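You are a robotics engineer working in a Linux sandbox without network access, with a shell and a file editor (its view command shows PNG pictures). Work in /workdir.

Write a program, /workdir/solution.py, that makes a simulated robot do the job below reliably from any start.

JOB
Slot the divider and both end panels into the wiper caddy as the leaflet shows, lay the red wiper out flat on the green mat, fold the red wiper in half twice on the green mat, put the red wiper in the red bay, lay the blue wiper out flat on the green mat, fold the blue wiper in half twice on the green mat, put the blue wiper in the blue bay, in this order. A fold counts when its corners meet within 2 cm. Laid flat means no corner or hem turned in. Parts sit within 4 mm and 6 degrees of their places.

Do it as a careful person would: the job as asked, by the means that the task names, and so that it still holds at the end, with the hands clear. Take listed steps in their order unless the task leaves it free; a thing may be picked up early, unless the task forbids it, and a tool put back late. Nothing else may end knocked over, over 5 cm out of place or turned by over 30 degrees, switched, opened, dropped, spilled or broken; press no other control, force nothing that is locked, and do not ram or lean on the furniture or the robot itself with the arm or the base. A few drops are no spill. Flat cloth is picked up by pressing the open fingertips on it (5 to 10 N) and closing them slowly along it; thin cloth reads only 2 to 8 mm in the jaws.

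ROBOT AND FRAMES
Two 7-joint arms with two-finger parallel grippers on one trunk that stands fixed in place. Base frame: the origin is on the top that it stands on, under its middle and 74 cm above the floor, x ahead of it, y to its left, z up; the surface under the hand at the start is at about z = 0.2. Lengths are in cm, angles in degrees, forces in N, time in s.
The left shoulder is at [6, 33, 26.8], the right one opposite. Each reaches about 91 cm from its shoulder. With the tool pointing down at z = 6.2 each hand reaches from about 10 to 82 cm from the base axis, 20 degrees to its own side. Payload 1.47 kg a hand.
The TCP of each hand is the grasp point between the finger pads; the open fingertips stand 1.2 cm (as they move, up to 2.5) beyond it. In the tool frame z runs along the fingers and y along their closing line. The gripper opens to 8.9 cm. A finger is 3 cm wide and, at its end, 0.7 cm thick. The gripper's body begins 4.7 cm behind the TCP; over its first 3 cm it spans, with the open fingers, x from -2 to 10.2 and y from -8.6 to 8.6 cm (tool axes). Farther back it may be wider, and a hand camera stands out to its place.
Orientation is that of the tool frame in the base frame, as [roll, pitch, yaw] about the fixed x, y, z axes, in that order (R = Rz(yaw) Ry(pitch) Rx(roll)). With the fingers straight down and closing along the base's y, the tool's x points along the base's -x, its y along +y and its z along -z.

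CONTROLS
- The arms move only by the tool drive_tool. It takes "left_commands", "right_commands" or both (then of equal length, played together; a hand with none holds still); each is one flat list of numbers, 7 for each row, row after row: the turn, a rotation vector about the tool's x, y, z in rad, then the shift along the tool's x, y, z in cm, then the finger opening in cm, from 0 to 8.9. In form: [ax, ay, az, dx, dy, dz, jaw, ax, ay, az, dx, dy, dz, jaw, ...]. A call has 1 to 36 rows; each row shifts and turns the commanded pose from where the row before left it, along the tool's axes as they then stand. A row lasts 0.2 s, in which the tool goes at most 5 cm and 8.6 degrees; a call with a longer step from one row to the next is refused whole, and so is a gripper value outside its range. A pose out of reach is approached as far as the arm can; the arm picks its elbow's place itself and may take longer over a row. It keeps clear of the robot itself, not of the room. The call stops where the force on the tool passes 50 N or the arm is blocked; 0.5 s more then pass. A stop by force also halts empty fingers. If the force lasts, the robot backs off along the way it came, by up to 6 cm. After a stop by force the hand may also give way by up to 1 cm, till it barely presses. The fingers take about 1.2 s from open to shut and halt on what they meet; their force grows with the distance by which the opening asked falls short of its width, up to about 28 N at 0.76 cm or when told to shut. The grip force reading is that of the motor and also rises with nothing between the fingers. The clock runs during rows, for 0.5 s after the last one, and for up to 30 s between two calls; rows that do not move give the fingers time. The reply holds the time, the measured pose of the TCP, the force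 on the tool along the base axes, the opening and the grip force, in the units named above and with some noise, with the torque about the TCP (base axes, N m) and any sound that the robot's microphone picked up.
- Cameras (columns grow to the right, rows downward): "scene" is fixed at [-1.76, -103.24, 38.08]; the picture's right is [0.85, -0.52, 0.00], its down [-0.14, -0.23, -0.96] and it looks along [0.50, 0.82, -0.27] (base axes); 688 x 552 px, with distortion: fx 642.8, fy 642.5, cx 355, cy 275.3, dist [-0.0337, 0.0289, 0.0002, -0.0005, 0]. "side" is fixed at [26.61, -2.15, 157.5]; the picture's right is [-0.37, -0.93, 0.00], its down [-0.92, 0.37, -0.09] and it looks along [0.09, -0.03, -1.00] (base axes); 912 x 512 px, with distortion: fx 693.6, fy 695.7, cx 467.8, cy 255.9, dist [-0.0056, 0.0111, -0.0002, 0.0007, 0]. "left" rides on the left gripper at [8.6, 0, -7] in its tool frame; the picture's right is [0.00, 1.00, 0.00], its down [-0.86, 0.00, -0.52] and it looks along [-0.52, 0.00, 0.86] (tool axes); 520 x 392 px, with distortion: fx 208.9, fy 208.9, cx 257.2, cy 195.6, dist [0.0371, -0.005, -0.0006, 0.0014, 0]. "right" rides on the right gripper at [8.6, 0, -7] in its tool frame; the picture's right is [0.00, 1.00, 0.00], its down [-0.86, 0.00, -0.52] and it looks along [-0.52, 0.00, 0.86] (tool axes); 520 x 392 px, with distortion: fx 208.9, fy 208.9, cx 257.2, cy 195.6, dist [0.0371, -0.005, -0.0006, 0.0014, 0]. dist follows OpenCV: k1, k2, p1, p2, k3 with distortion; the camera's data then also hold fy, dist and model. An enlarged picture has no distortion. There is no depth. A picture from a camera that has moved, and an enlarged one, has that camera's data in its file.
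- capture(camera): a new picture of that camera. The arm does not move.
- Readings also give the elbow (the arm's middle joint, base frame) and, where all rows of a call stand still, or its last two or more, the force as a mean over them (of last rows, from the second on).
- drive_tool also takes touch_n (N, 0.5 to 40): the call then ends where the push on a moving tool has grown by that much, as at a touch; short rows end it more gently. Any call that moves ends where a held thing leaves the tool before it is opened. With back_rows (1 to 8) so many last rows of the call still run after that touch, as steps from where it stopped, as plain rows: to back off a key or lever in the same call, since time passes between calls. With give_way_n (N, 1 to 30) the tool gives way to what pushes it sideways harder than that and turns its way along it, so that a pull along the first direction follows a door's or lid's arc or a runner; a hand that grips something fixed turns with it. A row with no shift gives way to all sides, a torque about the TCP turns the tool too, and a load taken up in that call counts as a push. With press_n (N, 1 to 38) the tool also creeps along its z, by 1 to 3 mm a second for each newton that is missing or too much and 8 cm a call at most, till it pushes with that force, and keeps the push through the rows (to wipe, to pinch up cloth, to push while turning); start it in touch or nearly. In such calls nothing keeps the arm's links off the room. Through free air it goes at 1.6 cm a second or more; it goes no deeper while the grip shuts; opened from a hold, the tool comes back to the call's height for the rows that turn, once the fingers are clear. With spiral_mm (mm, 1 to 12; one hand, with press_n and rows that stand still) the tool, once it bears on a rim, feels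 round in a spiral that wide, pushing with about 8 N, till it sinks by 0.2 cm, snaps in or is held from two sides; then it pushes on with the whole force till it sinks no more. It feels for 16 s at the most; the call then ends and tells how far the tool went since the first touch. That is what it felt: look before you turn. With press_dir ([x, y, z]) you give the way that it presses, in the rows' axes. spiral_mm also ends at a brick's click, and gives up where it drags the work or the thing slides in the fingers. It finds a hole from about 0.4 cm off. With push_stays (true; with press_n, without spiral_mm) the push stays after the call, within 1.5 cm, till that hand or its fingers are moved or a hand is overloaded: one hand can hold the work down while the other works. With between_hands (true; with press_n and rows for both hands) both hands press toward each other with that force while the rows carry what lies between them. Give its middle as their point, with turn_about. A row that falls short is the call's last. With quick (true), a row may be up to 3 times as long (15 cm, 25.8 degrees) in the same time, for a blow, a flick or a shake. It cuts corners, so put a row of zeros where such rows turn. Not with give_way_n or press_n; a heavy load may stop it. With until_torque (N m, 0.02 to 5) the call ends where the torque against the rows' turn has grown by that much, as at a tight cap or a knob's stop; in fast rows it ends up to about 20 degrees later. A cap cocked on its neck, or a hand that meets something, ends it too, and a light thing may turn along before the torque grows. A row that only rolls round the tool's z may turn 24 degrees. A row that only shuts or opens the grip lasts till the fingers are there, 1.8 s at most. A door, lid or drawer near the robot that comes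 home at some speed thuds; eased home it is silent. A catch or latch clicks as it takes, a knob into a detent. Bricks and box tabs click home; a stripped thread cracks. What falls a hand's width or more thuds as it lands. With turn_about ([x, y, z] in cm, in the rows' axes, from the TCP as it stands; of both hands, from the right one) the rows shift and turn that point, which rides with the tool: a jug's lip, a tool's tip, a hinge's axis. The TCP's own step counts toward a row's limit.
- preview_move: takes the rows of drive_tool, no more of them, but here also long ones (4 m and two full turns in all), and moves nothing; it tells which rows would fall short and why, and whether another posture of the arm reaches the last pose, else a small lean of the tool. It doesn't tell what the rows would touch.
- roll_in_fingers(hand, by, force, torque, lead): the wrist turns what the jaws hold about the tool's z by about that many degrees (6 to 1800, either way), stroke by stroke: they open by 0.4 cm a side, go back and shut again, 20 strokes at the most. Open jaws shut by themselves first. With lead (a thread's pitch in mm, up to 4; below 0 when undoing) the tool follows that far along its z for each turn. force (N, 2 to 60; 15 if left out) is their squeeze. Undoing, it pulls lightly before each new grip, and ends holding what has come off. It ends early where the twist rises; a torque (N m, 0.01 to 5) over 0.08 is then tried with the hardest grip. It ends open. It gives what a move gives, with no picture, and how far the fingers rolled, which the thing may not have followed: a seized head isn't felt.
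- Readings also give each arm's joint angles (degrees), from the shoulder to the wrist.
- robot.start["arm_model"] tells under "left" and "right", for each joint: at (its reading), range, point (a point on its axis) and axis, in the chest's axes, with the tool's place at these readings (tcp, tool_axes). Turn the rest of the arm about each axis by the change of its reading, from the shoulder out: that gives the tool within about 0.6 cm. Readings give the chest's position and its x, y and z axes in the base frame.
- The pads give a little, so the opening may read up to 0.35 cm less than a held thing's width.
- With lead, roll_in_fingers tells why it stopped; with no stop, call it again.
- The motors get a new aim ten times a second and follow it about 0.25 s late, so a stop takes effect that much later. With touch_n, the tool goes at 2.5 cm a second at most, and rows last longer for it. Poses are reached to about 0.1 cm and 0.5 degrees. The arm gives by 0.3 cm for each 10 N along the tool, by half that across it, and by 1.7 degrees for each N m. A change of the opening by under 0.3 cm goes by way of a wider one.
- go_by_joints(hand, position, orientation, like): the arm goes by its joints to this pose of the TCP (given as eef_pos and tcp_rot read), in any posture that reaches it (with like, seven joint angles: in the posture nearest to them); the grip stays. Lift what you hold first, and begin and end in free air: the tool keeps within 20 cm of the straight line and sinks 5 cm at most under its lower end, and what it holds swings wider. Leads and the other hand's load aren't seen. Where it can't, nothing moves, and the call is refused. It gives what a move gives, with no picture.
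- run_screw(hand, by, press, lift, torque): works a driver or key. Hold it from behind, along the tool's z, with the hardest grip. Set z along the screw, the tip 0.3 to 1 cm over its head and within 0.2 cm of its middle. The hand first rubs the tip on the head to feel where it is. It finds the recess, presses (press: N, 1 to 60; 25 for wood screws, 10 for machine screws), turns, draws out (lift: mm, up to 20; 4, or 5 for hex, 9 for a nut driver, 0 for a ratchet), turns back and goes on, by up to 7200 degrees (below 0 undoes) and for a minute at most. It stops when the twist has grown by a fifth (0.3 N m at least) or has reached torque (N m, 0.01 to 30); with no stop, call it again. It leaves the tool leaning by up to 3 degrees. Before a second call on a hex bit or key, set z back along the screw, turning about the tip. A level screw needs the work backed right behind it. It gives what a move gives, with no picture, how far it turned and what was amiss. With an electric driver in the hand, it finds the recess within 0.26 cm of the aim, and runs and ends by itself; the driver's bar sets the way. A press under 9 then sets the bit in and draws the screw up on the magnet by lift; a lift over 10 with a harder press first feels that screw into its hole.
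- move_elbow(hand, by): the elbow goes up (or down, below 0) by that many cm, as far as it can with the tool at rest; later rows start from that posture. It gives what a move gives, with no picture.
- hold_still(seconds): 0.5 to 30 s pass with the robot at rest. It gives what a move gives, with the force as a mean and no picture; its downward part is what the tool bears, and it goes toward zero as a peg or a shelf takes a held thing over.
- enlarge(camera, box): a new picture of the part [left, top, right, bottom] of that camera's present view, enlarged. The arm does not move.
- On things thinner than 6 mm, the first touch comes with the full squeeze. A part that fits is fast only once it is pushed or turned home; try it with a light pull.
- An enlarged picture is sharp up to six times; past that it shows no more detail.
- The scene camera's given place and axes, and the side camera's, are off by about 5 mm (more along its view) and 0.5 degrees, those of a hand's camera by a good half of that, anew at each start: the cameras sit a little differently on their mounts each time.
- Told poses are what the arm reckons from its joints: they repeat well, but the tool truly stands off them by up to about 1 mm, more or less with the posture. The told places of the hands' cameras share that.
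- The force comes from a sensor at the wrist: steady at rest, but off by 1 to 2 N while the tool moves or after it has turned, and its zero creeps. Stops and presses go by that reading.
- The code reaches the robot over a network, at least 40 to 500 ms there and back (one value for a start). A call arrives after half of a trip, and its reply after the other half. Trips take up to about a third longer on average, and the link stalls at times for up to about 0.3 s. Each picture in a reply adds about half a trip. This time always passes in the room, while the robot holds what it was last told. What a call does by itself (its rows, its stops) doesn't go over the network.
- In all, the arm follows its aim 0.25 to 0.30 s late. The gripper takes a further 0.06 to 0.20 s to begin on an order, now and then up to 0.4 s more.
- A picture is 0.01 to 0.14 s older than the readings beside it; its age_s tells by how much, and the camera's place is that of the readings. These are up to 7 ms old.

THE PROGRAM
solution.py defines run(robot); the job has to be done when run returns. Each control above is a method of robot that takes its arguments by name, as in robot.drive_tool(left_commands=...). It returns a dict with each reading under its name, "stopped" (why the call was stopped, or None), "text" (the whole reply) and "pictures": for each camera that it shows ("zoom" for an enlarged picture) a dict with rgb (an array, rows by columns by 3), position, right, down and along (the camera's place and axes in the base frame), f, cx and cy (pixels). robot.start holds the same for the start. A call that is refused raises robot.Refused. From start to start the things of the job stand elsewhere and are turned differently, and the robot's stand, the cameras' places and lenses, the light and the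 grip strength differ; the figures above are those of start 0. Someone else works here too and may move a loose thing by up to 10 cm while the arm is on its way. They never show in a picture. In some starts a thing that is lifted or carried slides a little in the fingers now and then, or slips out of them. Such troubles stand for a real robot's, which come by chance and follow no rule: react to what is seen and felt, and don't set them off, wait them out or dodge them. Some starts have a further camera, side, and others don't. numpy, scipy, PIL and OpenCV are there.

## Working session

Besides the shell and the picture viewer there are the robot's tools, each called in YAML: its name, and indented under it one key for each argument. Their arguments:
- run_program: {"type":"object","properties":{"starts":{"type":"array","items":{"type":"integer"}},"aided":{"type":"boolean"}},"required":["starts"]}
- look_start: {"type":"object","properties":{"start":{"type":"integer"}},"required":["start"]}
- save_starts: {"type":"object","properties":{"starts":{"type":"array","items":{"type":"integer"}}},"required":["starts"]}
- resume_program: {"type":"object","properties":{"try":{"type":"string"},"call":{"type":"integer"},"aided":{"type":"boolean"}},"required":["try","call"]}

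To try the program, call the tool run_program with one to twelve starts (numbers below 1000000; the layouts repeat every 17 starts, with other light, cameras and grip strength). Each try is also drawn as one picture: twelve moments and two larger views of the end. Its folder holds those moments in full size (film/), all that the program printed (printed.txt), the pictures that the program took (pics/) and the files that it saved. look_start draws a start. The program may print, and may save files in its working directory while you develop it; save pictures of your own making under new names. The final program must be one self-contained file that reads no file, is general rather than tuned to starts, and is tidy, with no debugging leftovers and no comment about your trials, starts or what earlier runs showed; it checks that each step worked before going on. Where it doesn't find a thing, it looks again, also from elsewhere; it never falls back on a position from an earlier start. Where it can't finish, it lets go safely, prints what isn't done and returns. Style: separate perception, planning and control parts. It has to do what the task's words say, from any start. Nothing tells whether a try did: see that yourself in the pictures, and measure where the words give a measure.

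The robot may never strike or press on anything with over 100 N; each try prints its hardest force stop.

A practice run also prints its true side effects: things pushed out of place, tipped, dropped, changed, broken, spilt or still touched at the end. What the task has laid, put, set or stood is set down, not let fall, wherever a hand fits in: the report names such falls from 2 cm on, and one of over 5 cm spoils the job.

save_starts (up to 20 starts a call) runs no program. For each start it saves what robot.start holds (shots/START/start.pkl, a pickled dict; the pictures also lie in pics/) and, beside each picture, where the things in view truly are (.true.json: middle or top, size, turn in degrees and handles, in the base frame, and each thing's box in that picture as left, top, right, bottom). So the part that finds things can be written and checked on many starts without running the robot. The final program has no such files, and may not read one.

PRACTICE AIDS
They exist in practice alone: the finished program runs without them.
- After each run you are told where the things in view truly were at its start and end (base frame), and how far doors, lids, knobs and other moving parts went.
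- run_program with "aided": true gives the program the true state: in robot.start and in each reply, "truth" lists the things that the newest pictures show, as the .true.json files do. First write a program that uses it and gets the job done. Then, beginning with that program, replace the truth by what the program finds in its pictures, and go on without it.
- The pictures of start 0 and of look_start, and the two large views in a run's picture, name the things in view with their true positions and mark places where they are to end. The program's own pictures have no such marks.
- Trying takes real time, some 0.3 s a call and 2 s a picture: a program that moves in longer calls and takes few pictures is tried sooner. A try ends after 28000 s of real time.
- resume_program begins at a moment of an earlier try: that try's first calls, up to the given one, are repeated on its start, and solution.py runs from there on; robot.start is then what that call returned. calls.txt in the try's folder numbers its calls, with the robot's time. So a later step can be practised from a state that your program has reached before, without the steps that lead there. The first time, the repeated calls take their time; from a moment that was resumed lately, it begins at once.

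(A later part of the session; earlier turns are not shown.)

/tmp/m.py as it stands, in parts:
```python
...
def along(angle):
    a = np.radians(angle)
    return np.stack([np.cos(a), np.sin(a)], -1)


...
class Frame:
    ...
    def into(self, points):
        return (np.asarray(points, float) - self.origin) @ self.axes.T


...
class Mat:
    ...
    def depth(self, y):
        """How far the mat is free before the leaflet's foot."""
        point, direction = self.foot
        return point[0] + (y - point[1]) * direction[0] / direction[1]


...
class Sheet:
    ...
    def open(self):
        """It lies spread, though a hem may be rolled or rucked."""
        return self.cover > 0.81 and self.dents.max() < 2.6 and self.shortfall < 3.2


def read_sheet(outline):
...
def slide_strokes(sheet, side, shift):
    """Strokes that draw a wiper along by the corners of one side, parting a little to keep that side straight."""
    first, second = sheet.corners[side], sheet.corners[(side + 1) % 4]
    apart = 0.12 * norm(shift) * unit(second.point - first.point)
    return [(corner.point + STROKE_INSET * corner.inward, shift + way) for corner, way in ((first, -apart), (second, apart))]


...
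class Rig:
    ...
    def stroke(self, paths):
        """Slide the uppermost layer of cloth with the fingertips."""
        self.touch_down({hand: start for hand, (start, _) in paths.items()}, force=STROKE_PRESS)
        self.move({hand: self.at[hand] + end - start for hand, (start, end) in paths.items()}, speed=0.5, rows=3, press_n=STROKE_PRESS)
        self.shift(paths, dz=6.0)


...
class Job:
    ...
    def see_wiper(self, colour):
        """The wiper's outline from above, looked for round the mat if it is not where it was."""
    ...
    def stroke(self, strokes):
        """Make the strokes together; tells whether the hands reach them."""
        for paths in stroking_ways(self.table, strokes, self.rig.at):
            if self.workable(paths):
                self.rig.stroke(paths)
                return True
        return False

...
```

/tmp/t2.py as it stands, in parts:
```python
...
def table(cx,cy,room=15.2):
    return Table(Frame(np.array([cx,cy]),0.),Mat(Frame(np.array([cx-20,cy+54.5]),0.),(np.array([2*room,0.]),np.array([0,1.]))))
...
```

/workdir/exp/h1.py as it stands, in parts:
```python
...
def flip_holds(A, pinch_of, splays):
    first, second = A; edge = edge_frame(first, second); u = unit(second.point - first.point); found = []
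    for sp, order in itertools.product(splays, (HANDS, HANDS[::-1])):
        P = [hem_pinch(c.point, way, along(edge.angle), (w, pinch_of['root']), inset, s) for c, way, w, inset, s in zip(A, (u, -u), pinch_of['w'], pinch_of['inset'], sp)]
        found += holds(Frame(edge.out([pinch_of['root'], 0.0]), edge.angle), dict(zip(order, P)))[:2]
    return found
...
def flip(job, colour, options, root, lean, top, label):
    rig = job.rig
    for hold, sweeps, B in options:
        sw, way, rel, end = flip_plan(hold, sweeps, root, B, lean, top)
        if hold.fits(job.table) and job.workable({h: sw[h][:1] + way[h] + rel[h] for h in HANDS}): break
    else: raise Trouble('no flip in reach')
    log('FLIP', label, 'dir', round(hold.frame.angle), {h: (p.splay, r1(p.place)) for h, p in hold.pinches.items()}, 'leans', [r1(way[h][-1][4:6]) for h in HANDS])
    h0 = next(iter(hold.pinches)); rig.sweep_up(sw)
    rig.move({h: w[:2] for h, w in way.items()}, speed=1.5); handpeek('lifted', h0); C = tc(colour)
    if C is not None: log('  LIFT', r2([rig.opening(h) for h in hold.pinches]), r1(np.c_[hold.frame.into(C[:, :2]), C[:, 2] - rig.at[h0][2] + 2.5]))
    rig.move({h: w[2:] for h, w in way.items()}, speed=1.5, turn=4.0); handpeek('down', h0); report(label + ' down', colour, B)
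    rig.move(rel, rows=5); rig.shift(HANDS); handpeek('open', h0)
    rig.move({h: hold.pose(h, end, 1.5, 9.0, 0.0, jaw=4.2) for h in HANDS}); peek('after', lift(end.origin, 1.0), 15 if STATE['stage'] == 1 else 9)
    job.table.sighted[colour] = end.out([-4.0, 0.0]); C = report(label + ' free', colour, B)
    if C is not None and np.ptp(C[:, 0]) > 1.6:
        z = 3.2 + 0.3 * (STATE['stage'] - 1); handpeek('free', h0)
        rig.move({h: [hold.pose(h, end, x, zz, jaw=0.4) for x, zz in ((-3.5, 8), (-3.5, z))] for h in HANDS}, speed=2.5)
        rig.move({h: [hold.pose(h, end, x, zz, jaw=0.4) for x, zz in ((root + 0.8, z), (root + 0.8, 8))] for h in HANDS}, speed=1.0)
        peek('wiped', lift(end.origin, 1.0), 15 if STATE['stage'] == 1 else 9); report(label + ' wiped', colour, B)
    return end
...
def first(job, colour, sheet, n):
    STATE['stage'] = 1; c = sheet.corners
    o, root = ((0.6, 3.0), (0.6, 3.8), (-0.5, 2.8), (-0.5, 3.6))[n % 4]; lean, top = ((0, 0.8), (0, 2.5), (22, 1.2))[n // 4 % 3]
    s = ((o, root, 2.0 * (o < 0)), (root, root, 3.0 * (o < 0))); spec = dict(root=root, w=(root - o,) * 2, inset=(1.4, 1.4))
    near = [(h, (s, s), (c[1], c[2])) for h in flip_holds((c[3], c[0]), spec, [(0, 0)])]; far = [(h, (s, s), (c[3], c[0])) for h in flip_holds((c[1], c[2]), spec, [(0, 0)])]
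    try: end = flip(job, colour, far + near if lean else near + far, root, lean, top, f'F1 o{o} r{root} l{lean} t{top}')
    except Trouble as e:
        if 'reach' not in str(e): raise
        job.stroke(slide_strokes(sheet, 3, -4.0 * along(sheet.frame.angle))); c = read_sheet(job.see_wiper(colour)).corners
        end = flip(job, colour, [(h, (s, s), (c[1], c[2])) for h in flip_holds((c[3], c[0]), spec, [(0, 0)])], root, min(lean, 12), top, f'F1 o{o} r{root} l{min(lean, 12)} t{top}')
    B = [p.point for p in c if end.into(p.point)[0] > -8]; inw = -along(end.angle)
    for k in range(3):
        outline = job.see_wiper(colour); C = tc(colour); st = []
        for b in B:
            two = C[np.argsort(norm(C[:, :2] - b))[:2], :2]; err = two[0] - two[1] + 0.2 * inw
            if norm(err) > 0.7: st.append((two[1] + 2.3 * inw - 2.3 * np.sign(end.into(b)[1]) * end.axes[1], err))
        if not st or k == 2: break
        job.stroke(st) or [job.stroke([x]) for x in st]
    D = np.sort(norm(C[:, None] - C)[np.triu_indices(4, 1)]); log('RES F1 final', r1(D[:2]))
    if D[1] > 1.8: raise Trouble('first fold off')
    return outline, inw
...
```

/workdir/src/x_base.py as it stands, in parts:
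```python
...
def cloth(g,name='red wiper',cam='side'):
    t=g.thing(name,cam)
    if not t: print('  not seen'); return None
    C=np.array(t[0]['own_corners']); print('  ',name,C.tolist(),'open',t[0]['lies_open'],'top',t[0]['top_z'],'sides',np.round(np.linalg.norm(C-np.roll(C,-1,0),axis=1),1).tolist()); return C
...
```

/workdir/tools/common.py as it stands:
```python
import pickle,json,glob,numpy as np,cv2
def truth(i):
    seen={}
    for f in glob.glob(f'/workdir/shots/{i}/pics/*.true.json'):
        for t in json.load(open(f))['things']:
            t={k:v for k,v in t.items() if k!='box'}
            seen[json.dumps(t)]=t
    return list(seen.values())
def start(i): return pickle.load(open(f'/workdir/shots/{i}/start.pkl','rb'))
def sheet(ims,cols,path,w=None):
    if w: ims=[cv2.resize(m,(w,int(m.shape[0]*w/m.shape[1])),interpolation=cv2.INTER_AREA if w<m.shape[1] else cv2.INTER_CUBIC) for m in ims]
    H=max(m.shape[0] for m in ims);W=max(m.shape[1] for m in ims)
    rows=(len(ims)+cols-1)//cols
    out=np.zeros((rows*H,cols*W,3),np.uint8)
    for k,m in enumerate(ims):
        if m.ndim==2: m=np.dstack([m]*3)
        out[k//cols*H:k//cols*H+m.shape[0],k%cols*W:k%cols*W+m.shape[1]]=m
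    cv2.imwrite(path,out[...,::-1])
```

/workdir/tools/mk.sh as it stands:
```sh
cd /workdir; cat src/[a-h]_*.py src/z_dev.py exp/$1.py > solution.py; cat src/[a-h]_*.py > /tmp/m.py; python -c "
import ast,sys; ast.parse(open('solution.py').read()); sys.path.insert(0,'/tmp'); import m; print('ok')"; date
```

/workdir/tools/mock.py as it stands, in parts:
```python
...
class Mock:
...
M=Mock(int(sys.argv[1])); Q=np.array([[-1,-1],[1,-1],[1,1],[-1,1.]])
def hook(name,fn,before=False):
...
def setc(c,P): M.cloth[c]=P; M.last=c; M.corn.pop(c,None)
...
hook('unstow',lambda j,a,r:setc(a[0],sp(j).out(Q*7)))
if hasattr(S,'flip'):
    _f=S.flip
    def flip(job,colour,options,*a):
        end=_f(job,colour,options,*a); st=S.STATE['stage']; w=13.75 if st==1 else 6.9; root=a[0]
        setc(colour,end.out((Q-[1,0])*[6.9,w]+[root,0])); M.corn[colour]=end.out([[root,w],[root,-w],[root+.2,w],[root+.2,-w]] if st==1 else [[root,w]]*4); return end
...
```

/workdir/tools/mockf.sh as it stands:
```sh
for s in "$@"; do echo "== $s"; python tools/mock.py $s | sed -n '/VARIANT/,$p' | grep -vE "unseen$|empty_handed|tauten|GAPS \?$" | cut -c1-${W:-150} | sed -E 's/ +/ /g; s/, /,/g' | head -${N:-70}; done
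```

```bash
cd /workdir && python - <<'E'
s=open('exp/h1.py').read()
a=s.index("    near = [(h, (s, s)"); b=s.index("    B = [p.point for p in c if")
s=s[:a]+"""    mat = job.table.mat; lack = max(2.0 - (mat.depth(y) - x) for x, y in mat.frame.into(sheet.points))
    if lack > 0.3:
        job.stroke(slide_strokes(sheet, 3, -(lack + 0.6) * along(sheet.frame.angle))); c = read_sheet(job.see_wiper(colour)).corners
    far = [(h, (s, s), (c[3], c[0])) for h in flip_holds((c[1], c[2]), spec, [(0, 0)])]
    end = flip(job, colour, far, root, lean, top, f'F1 o{o} r{root} l{lean} t{top}')
"""+s[b:]
open('exp/h1.py','w').write(s)
s=open('tools/mock.py').read()
s=s.replace("if hasattr(S,'flip'):","""hook('stroke',lambda j,a,r:r and S.STATE['stage']==1 and M.last not in M.corn and setc(M.last,M.cloth[M.last]+np.mean([d for p,d in a[0]],0)))
if hasattr(S,'flip'):""")
open('tools/mock.py','w').write(s)
E
sh tools/mk.sh h1; for s in 0 3 4 5 8 10 11 12 13 14 15 16; do echo == $s; python tools/mock.py $s | grep -E "RES tr|FLIP|TROUBLE|Error|File|clear" | cut -c1-150 | head -8; done
```

```text
ok
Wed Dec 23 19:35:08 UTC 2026
== 0
 265.6 FLIP F1 o0.6 r3.0 l0 t0.8 dir 180 {'right': (0, [45.3, -14.2]), 'left': (0, [45.3, 10.6])} leans [[-0.0, 0.0], [0.0, -0.0]]
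 306.6 FLIP F2 r2.8 m0 l0 p0 dir -90 {'right': (12, [22.5, 9.1]), 'left': (12, [32.9, 9.1])} leans [[-0.0, 12.0], [0.0, -12.0]]
 563.0 FLIP F1 o-0.5 r3.6 l0 t2.5 dir 180 {'right': (0, [44.7, -14.2]), 'left': (0, [44.7, 10.5])} leans [[-0.0, 0.0], [0.0, -0.0]]
 602.2 FLIP F2 r3.6 m0 l0 p1 dir 270 {'right': (0, [22.3, 8.4]), 'left': (21, [32.8, 8.4])} leans [[-0.1, 21.0], [0.0, 0.0]]
== 3
 265.8 FLIP F1 o0.6 r3.8 l0 t0.8 dir 180 {'right': (0, [46.6, -12.5]), 'left': (0, [46.6, 12.2])} leans [[0.0, -0.0], [0.0, 0.0]]
 305.6 FLIP F2 r3.6 m0 l0 p0 dir 270 {'right': (12, [24.4, 10.0]), 'left': (12, [34.8, 10.0])} leans [[0.0, 12.0], [-0.0, -12.0]]
 564.6 FLIP F1 o0.6 r3.0 l22 t1.2 dir 180 {'right': (0, [47.4, -12.6]), 'left': (0, [47.3, 12.1])} leans [[0.0, -22.0], [-2.1, -19.9]]
 660.4 FLIP F2 r3.4 m0.8 l0 p1 dir 270 {'left': (0, [24.3, 10.2]), 'right': (21, [34.8, 10.2])} leans [[0.0, -0.0], [0.0, 21.0]]
 689.0   TROUBLE in see_wiper the blue wiper was not found
 689.0 RES trouble the blue wiper was not found
 841.6 FLIP F1 o0.6 r3.8 l0 t0.8 dir 180 {'right': (0, [46.6, -12.6]), 'left': (0, [46.5, 12.1])} leans [[0.0, -0.0], [0.0, 0.0]]
 881.4 FLIP F2 r3.6 m0 l0 p0 dir 270 {'right': (12, [24.3, 10.0]), 'left': (12, [34.8, 10.0])} leans [[0.0, 12.0], [-0.0, -12.0]]
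== 4
 263.0 RES trouble no flip in reach
 300.6 FLIP F1 o-0.5 r3.6 l0 t2.5 dir 180 {'right': (0, [39.7, -11.7]), 'left': (0, [39.7, 13.0])} leans [[0.0, -0.0], [0.0, 0.0]]
 340.8 FLIP F2 r3.6 m0 l0 p1 dir -90 {'right': (0, [17.3, 10.8]), 'left': (21, [27.8, 10.8])} leans [[-0.0, 21.0], [0.0, 0.0]]
 588.2 FLIP F1 o0.6 r3.8 l22 t1.2 dir 180 {'right': (0, [39.5, -11.8]), 'left': (0, [39.5, 13.0])} leans [[7.5, -17.0], [-5.1, -18.8]]
 629.2 FLIP F2 r2.8 m0 l25 p1 dir -90 {'left': (4, [17.2, 11.6]), 'right': (21, [27.7, 11.6])} leans [[25.0, -4.0], [25.0, 21.0]]
== 5
 263.4 RES trouble no flip in reach
 265.2 RES trouble no flip in reach
 266.8 RES trouble no flip in reach
 430.6 RES trouble no flip in reach
 432.4 RES trouble no flip in reach
 434.2 RES trouble no flip in reach
== 8
 251.2 FLIP F1 o0.6 r3.0 l0 t2.5 dir 180 {'right': (0, [47.9, -12.5]), 'left': (0, [47.9, 12.2])} leans [[0.0, -0.0], [0.0, 0.0]]
 290.6 FLIP F2 r3.6 m0 l25 p0 dir 270 {'left': (12, [24.9, 10.0]), 'right': (12, [35.3, 10.0])} leans [[25.0, -12.0], [25.0, 12.0]]
 516.8 FLIP F1 o-0.5 r3.6 l22 t1.2 dir 180 {'right': (0, [47.3, -12.2]), 'left': (0, [47.3, 12.5])} leans [[0.0, -22.0], [0.0, -22.0]]
 590.0 FLIP F2 r3.4 m0.8 l25 p1 dir 270 {'right': (4, [24.8, 10.6]), 'left': (21, [35.3, 10.6])} leans [[25.0, 21.0], [20.4, -0.2]]
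== 10
 266.8 FLIP F1 o0.6 r3.8 l0 t2.5 dir 180 {'right': (0, [47.1, -18.7]), 'left': (0, [47.1, 6.0])} leans [[0.0, -0.0], [0.0, 0.0]]
 330.2 FLIP F2 r3.4 m0.8 l25 p0 dir 270 {'left': (12, [24.8, 4.1]), 'right': (12, [35.3, 4.1])} leans [[25.1, -11.9], [24.9, 12.1]]
 566.6 FLIP F1 o0.6 r3.0 l0 t0.8 dir 180 {'right': (0, [47.8, -19.1]), 'left': (0, [47.8, 5.7])} leans [[0.0, -0.0], [0.0, 0.0]]
 603.2 FLIP F2 r2.8 m0 l0 p0 dir -90 {'right': (12, [24.7, 4.3]), 'left': (12, [35.3, 4.3])} leans [[-0.0, 12.0], [-3.8, -7.4]]
== 11
 261.8 FLIP F1 o-0.5 r2.8 l0 t2.5 dir 180 {'right': (0, [47.6, -18.7]), 'left': (0, [47.6, 6.0])} leans [[0.0, -0.0], [0.0, 0.0]]
 297.0 FLIP F2 r2.8 m0 l0 p1 dir -90 {'right': (0, [24.4, 4.6]), 'left': (21, [34.9, 4.6])} leans [[-0.0, 21.0], [0.0, 0.0]]
 518.8 FLIP F1 o0.6 r3.8 l0 t0.8 dir 180 {'right': (0, [46.6, -18.8]), 'left': (0, [46.6, 5.9])} leans [[0.0, -0.0], [0.0, 0.0]]
 554.4 FLIP F2 r3.6 m0 l0 p0 dir -90 {'right': (12, [24.3, 3.9]), 'left': (12, [34.9, 3.9])} leans [[-0.0, 12.0], [-4.0, -7.5]]
== 12
 256.4 FLIP F1 o-0.5 r3.6 l0 t2.5 dir 180 {'right': (0, [46.0, -6.7]), 'left': (0, [46.0, 18.0])} leans [[-0.0, 0.0], [0.0, -0.0]]
 291.4 FLIP F2 r3.6 m0 l0 p1 dir -90 {'left': (0, [23.8, 15.7]), 'right': (21, [34.3, 15.7])} leans [[0.0, -0.0], [0.0, 21.0]]
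 547.4 RES trouble no flip in reach
 554.2 FLIP F1 o-0.5 r3.6 l0 t2.5 dir 180 {'right': (0, [46.1, -6.6]), 'left': (0, [46.0, 18.1])} leans [[0.0, -0.0], [0.0, 0.0]]
 589.6 FLIP F2 r3.6 m0 l0 p1 dir -90 {'left': (0, [23.8, 15.8]), 'right': (21, [34.3, 15.8])} leans [[0.0, -0.0], [0.0, 21.0]]
== 13
 262.2 FLIP F1 o0.6 r3.0 l22 t1.2 dir 180 {'right': (0, [46.8, -14.3]), 'left': (0, [46.8, 10.4])} leans [[0.0, -22.0], [-4.2, -17.7]]
 348.0 FLIP F2 r3.4 m0.8 l0 p1 dir -90 {'left': (0, [23.8, 8.6]), 'right': (21, [34.2, 8.6])} leans [[0.0, 0.0], [-0.0, 21.0]]
 598.2 FLIP F1 o-0.5 r3.6 l0 t0.8 dir 180 {'right': (0, [46.2, -14.2]), 'left': (0, [46.2, 10.5])} leans [[0.0, -0.0], [0.0, 0.0]]
 637.8 FLIP F2 r2.8 m0 l25 p0 dir 270 {'left': (12, [23.7, 9.2]), 'right': (12, [34.3, 9.2])} leans [[25.0, -12.0], [25.0, 12.0]]
== 14
 250.0 FLIP F1 o0.6 r3.8 l22 t1.2 dir 180 {'right': (0, [47.0, -18.7]), 'left': (0, [47.0, 6.0])} leans [[0.0, -22.0], [-6.7, -12.1]]
 290.0 FLIP F2 r2.8 m0 l25 p1 dir -90 {'left': (4, [24.8, 4.6]), 'right': (21, [35.3, 4.6])} leans [[25.0, -4.0], [25.0, 21.0]]
 518.8 FLIP F1 o0.6 r3.0 l0 t2.5 dir 180 {'right': (0, [47.8, -18.8]), 'left': (0, [47.8, 5.9])} leans [[0.0, -0.0], [0.0, 0.0]]
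 558.0 FLIP F2 r3.6 m0 l25 p0 dir -90 {'left': (12, [24.7, 3.9]), 'right': (12, [35.3, 3.9])} leans [[25.0, -12.0], [25.0, 12.0]]
== 15
 241.8 RES trouble no flip in reach
 243.6 RES trouble no flip in reach
 245.4 RES trouble no flip in reach
 416.0 FLIP F1 o0.6 r3.8 l0 t2.5 dir 180 {'right': (0, [46.7, -11.8]), 'left': (0, [46.6, 12.9])} leans [[0.0, -0.0], [0.0, 0.0]]
 467.2 FLIP F2 r3.4 m0.8 l25 p0 dir 270 {'left': (12, [24.5, 10.9]), 'right': (12, [34.8, 10.9])} leans [[25.0, -12.0], [25.0, 12.0]]
== 16
 254.6 FLIP F1 o-0.5 r3.6 l22 t1.2 dir 180 {'right': (0, [47.3, -12.5]), 'left': (0, [47.3, 12.2])} leans [[0.0, -22.0], [0.0, -22.0]]
 327.4 FLIP F2 r3.4 m0.8 l25 p1 dir -90 {'right': (4, [24.9, 10.1]), 'left': (21, [35.3, 10.2])} leans [[25.0, 21.0], [20.4, -0.1]]
 550.6 FLIP F1 o-0.5 r2.8 l0 t2.5 dir 180 {'right': (0, [48.1, -12.5]), 'left': (0, [48.1, 12.2])} leans [[-0.0, 0.0], [0.0, -0.0]]
 590.0 FLIP F2 r2.8 m0 l0 p1 dir 270 {'left': (0, [24.8, 10.9]), 'right': (21, [35.4, 10.9])} leans [[0.0, -0.0], [0.0, 21.0]]
```

```bash
cd /workdir && cp exp/h1.py /tmp/h1.bak && sed -i "s|    else: raise Trouble('no flip in reach')|        log('  NOFIT', hold.fits(job.table), [[job.table.roomy(p) for p in sw[h][:1] + way[h] + rel[h]] for h in HANDS], [[round(twist(h, p)) for p in (sw[h][0], way[h][-1])] for h in HANDS], r1(job.table.mat.frame.into(sw['left'][0][:2])), r1([job.table.mat.depth(y) for y in (-35, -10)]))\n    else: raise Trouble('no flip in reach')|" exp/h1.py && sh tools/mk.sh h1 && python tools/mock.py 5 | grep -E "NOFIT|stroke" | head -6 | cut -c1-250; python tools/mock.py 15 | grep -E "NOFIT|stroke" | head -4 | cut -c1-250; cp /tmp/h1.bak exp/h1.py; grep -n "class Mat" -A22 src/c_things.py
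```

```text
ok
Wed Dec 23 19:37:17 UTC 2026
 236.4   stroke True [([43.5, -11.0], [6.3, -0.8]), ([43.4, 12.4], [6.3, 0.8])]
 256.6   stroke True [([27.6, 12.3], [-3.5, 0.4]), ([27.6, -11.0], [-3.5, -0.4])]
 263.4   NOFIT False [[True, True, True, True, True, True, True, False, False], [True, True, True, True, True, True, True, True, True]] [[43, 24], [42, 23]] [26.5, -35.5] [31.7, 30.8]
 263.4   NOFIT False [[True, True, True, True, True, True, True, False, False], [True, True, True, True, True, True, True, True, True]] [[43, 24], [138, 157]] [26.5, -35.5] [31.7, 30.8]
 263.4   NOFIT True [[True, True, True, True, True, True, True, True, True], [True, True, True, True, True, True, True, False, False]] [[115, 136], [117, 137]] [26.5, -10.7] [31.7, 30.8]
 263.4   NOFIT True [[True, True, True, True, True, True, True, True, True], [True, True, True, True, True, True, True, False, False]] [[65, 44], [117, 137]] [26.5, -10.7] [31.7, 30.8]
 219.6   stroke True [([43.9, -11.0], [6.3, -0.8]), ([43.9, 12.4], [6.3, 0.8])]
 235.4   stroke True [([28.1, 12.3], [-3.1, 0.4]), ([28.1, -11.1], [-3.1, -0.4])]
 241.8   NOFIT False [[True, True, True, True, True, True, False, False, True], [True, True, True, True, True, True, True, True, True]] [[44, 23], [43, 22]] [27.9, -35.2] [31.6, 31.6]
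 241.8   NOFIT False [[True, True, True, True, True, True, False, False, True], [True, True, True, True, True, True, True, True, True]] [[44, 23], [137, 158]] [27.9, -35.2] [31.6, 31.6]
4:class Mat:
5-    """The free part of the mat, in a frame at its near left corner: x away from the robot, y to the left."""
6-    frame: Frame
7-    foot: tuple
8-
9-    def depth(self, y):
10-        """How far the mat is free before the leaflet's foot."""
11-        point, direction = self.foot
12-        return point[0] + (y - point[1]) * direction[0] / direction[1]
13-
14-
15-def find_mat(views, caddy):
16-    """The mat's near and left edges and the foot of the leaflet, left of the caddy."""
17-    xs, ys = np.arange(-32, 26, 0.2), np.arange(CADDY_HALF[1] + 1, 70, 0.2)
18-    grid = caddy.out(np.stack(np.meshgrid(xs, ys, indexing="ij"), -1))
19-    points = lift(grid, MAT_TOP)
20-    green, seen = np.full(grid.shape[:2], -1.0), np.zeros(grid.shape[:2], bool)
21-    for view in views:
22-        shown = view.shows(points)
23-        green = np.where(shown & ~seen, view.sample(view.tint("green"), view.project(points)), green)
24-        seen |= shown
25-    level = np.percentile(green[40:190, 20:190], 70)
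26-    if level < TINT_LEAST["green"]:
```

```bash
cd /workdir && sed -i "s|dict(zip(order, P)))\[:2\]|dict(zip(order, P)))[:4 if splays == [(0, 0)] else 2]|" exp/h1.py && sh tools/mk.sh h1 && for s in 4 5 15; do python tools/mock.py $s | grep -E "RES tr|FLIP|TROUBLE|Error|File|clear" | cut -c1-150 | head -5; done
```

```text
ok
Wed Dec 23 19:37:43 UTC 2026
 263.0 RES trouble no flip in reach
 300.6 FLIP F1 o-0.5 r3.6 l0 t2.5 dir 180 {'right': (0, [39.7, -11.7]), 'left': (0, [39.7, 13.0])} leans [[0.0, -0.0], [0.0, 0.0]]
 340.8 FLIP F2 r3.6 m0 l0 p1 dir -90 {'right': (0, [17.3, 10.8]), 'left': (21, [27.8, 10.8])} leans [[-0.0, 21.0], [0.0, 0.0]]
 588.2 FLIP F1 o0.6 r3.8 l22 t1.2 dir 180 {'right': (0, [39.5, -11.8]), 'left': (0, [39.5, 13.0])} leans [[7.5, -17.0], [-5.1, -18.8]]
 629.2 FLIP F2 r2.8 m0 l25 p1 dir -90 {'left': (4, [17.2, 11.6]), 'right': (21, [27.7, 11.6])} leans [[25.0, -4.0], [25.0, 21.0]]
 263.4 FLIP F1 o-0.5 r3.6 l0 t0.8 dir 180 {'right': (0, [45.9, -11.8]), 'left': (0, [45.9, 13.0])} leans [[-0.0, 0.0], [0.0, -0.0]]
 303.2 FLIP F2 r2.8 m0 l25 p0 dir -90 {'left': (12, [23.7, 11.5]), 'right': (12, [34.2, 11.5])} leans [[25.0, -12.0], [25.0, 12.0]]
 546.0 FLIP F1 o-0.5 r2.8 l22 t1.2 dir 180 {'right': (0, [46.9, -11.8]), 'left': (0, [46.9, 12.9])} leans [[2.2, -19.9], [-0.0, -22.0]]
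 603.8 FLIP F2 r3.6 m0 l25 p1 dir -90 {'right': (4, [23.8, 10.6]), 'left': (21, [34.3, 10.6])} leans [[25.0, 21.0], [17.9, 1.5]]
 241.8 FLIP F1 o-0.5 r2.8 l22 t1.2 dir 180 {'right': (0, [47.7, -11.7]), 'left': (0, [47.7, 13.0])} leans [[2.2, -19.9], [0.0, -22.0]]
 290.8 FLIP F2 r3.6 m0 l25 p1 dir -90 {'right': (4, [24.6, 10.7]), 'left': (21, [35.1, 10.7])} leans [[25.0, 21.0], [20.3, -0.3]]
 531.8 FLIP F1 o0.6 r3.8 l0 t2.5 dir 180 {'right': (0, [47.5, -11.6]), 'left': (0, [47.5, 13.0])} leans [[0.0, -0.0], [0.0, 0.0]]
 586.6 FLIP F2 r3.4 m0.8 l25 p0 dir -89 {'right': (12, [25.3, 11.1]), 'left': (12, [35.8, 11.2])} leans [[25.0, 12.0], [15.7, -4.4]]
```

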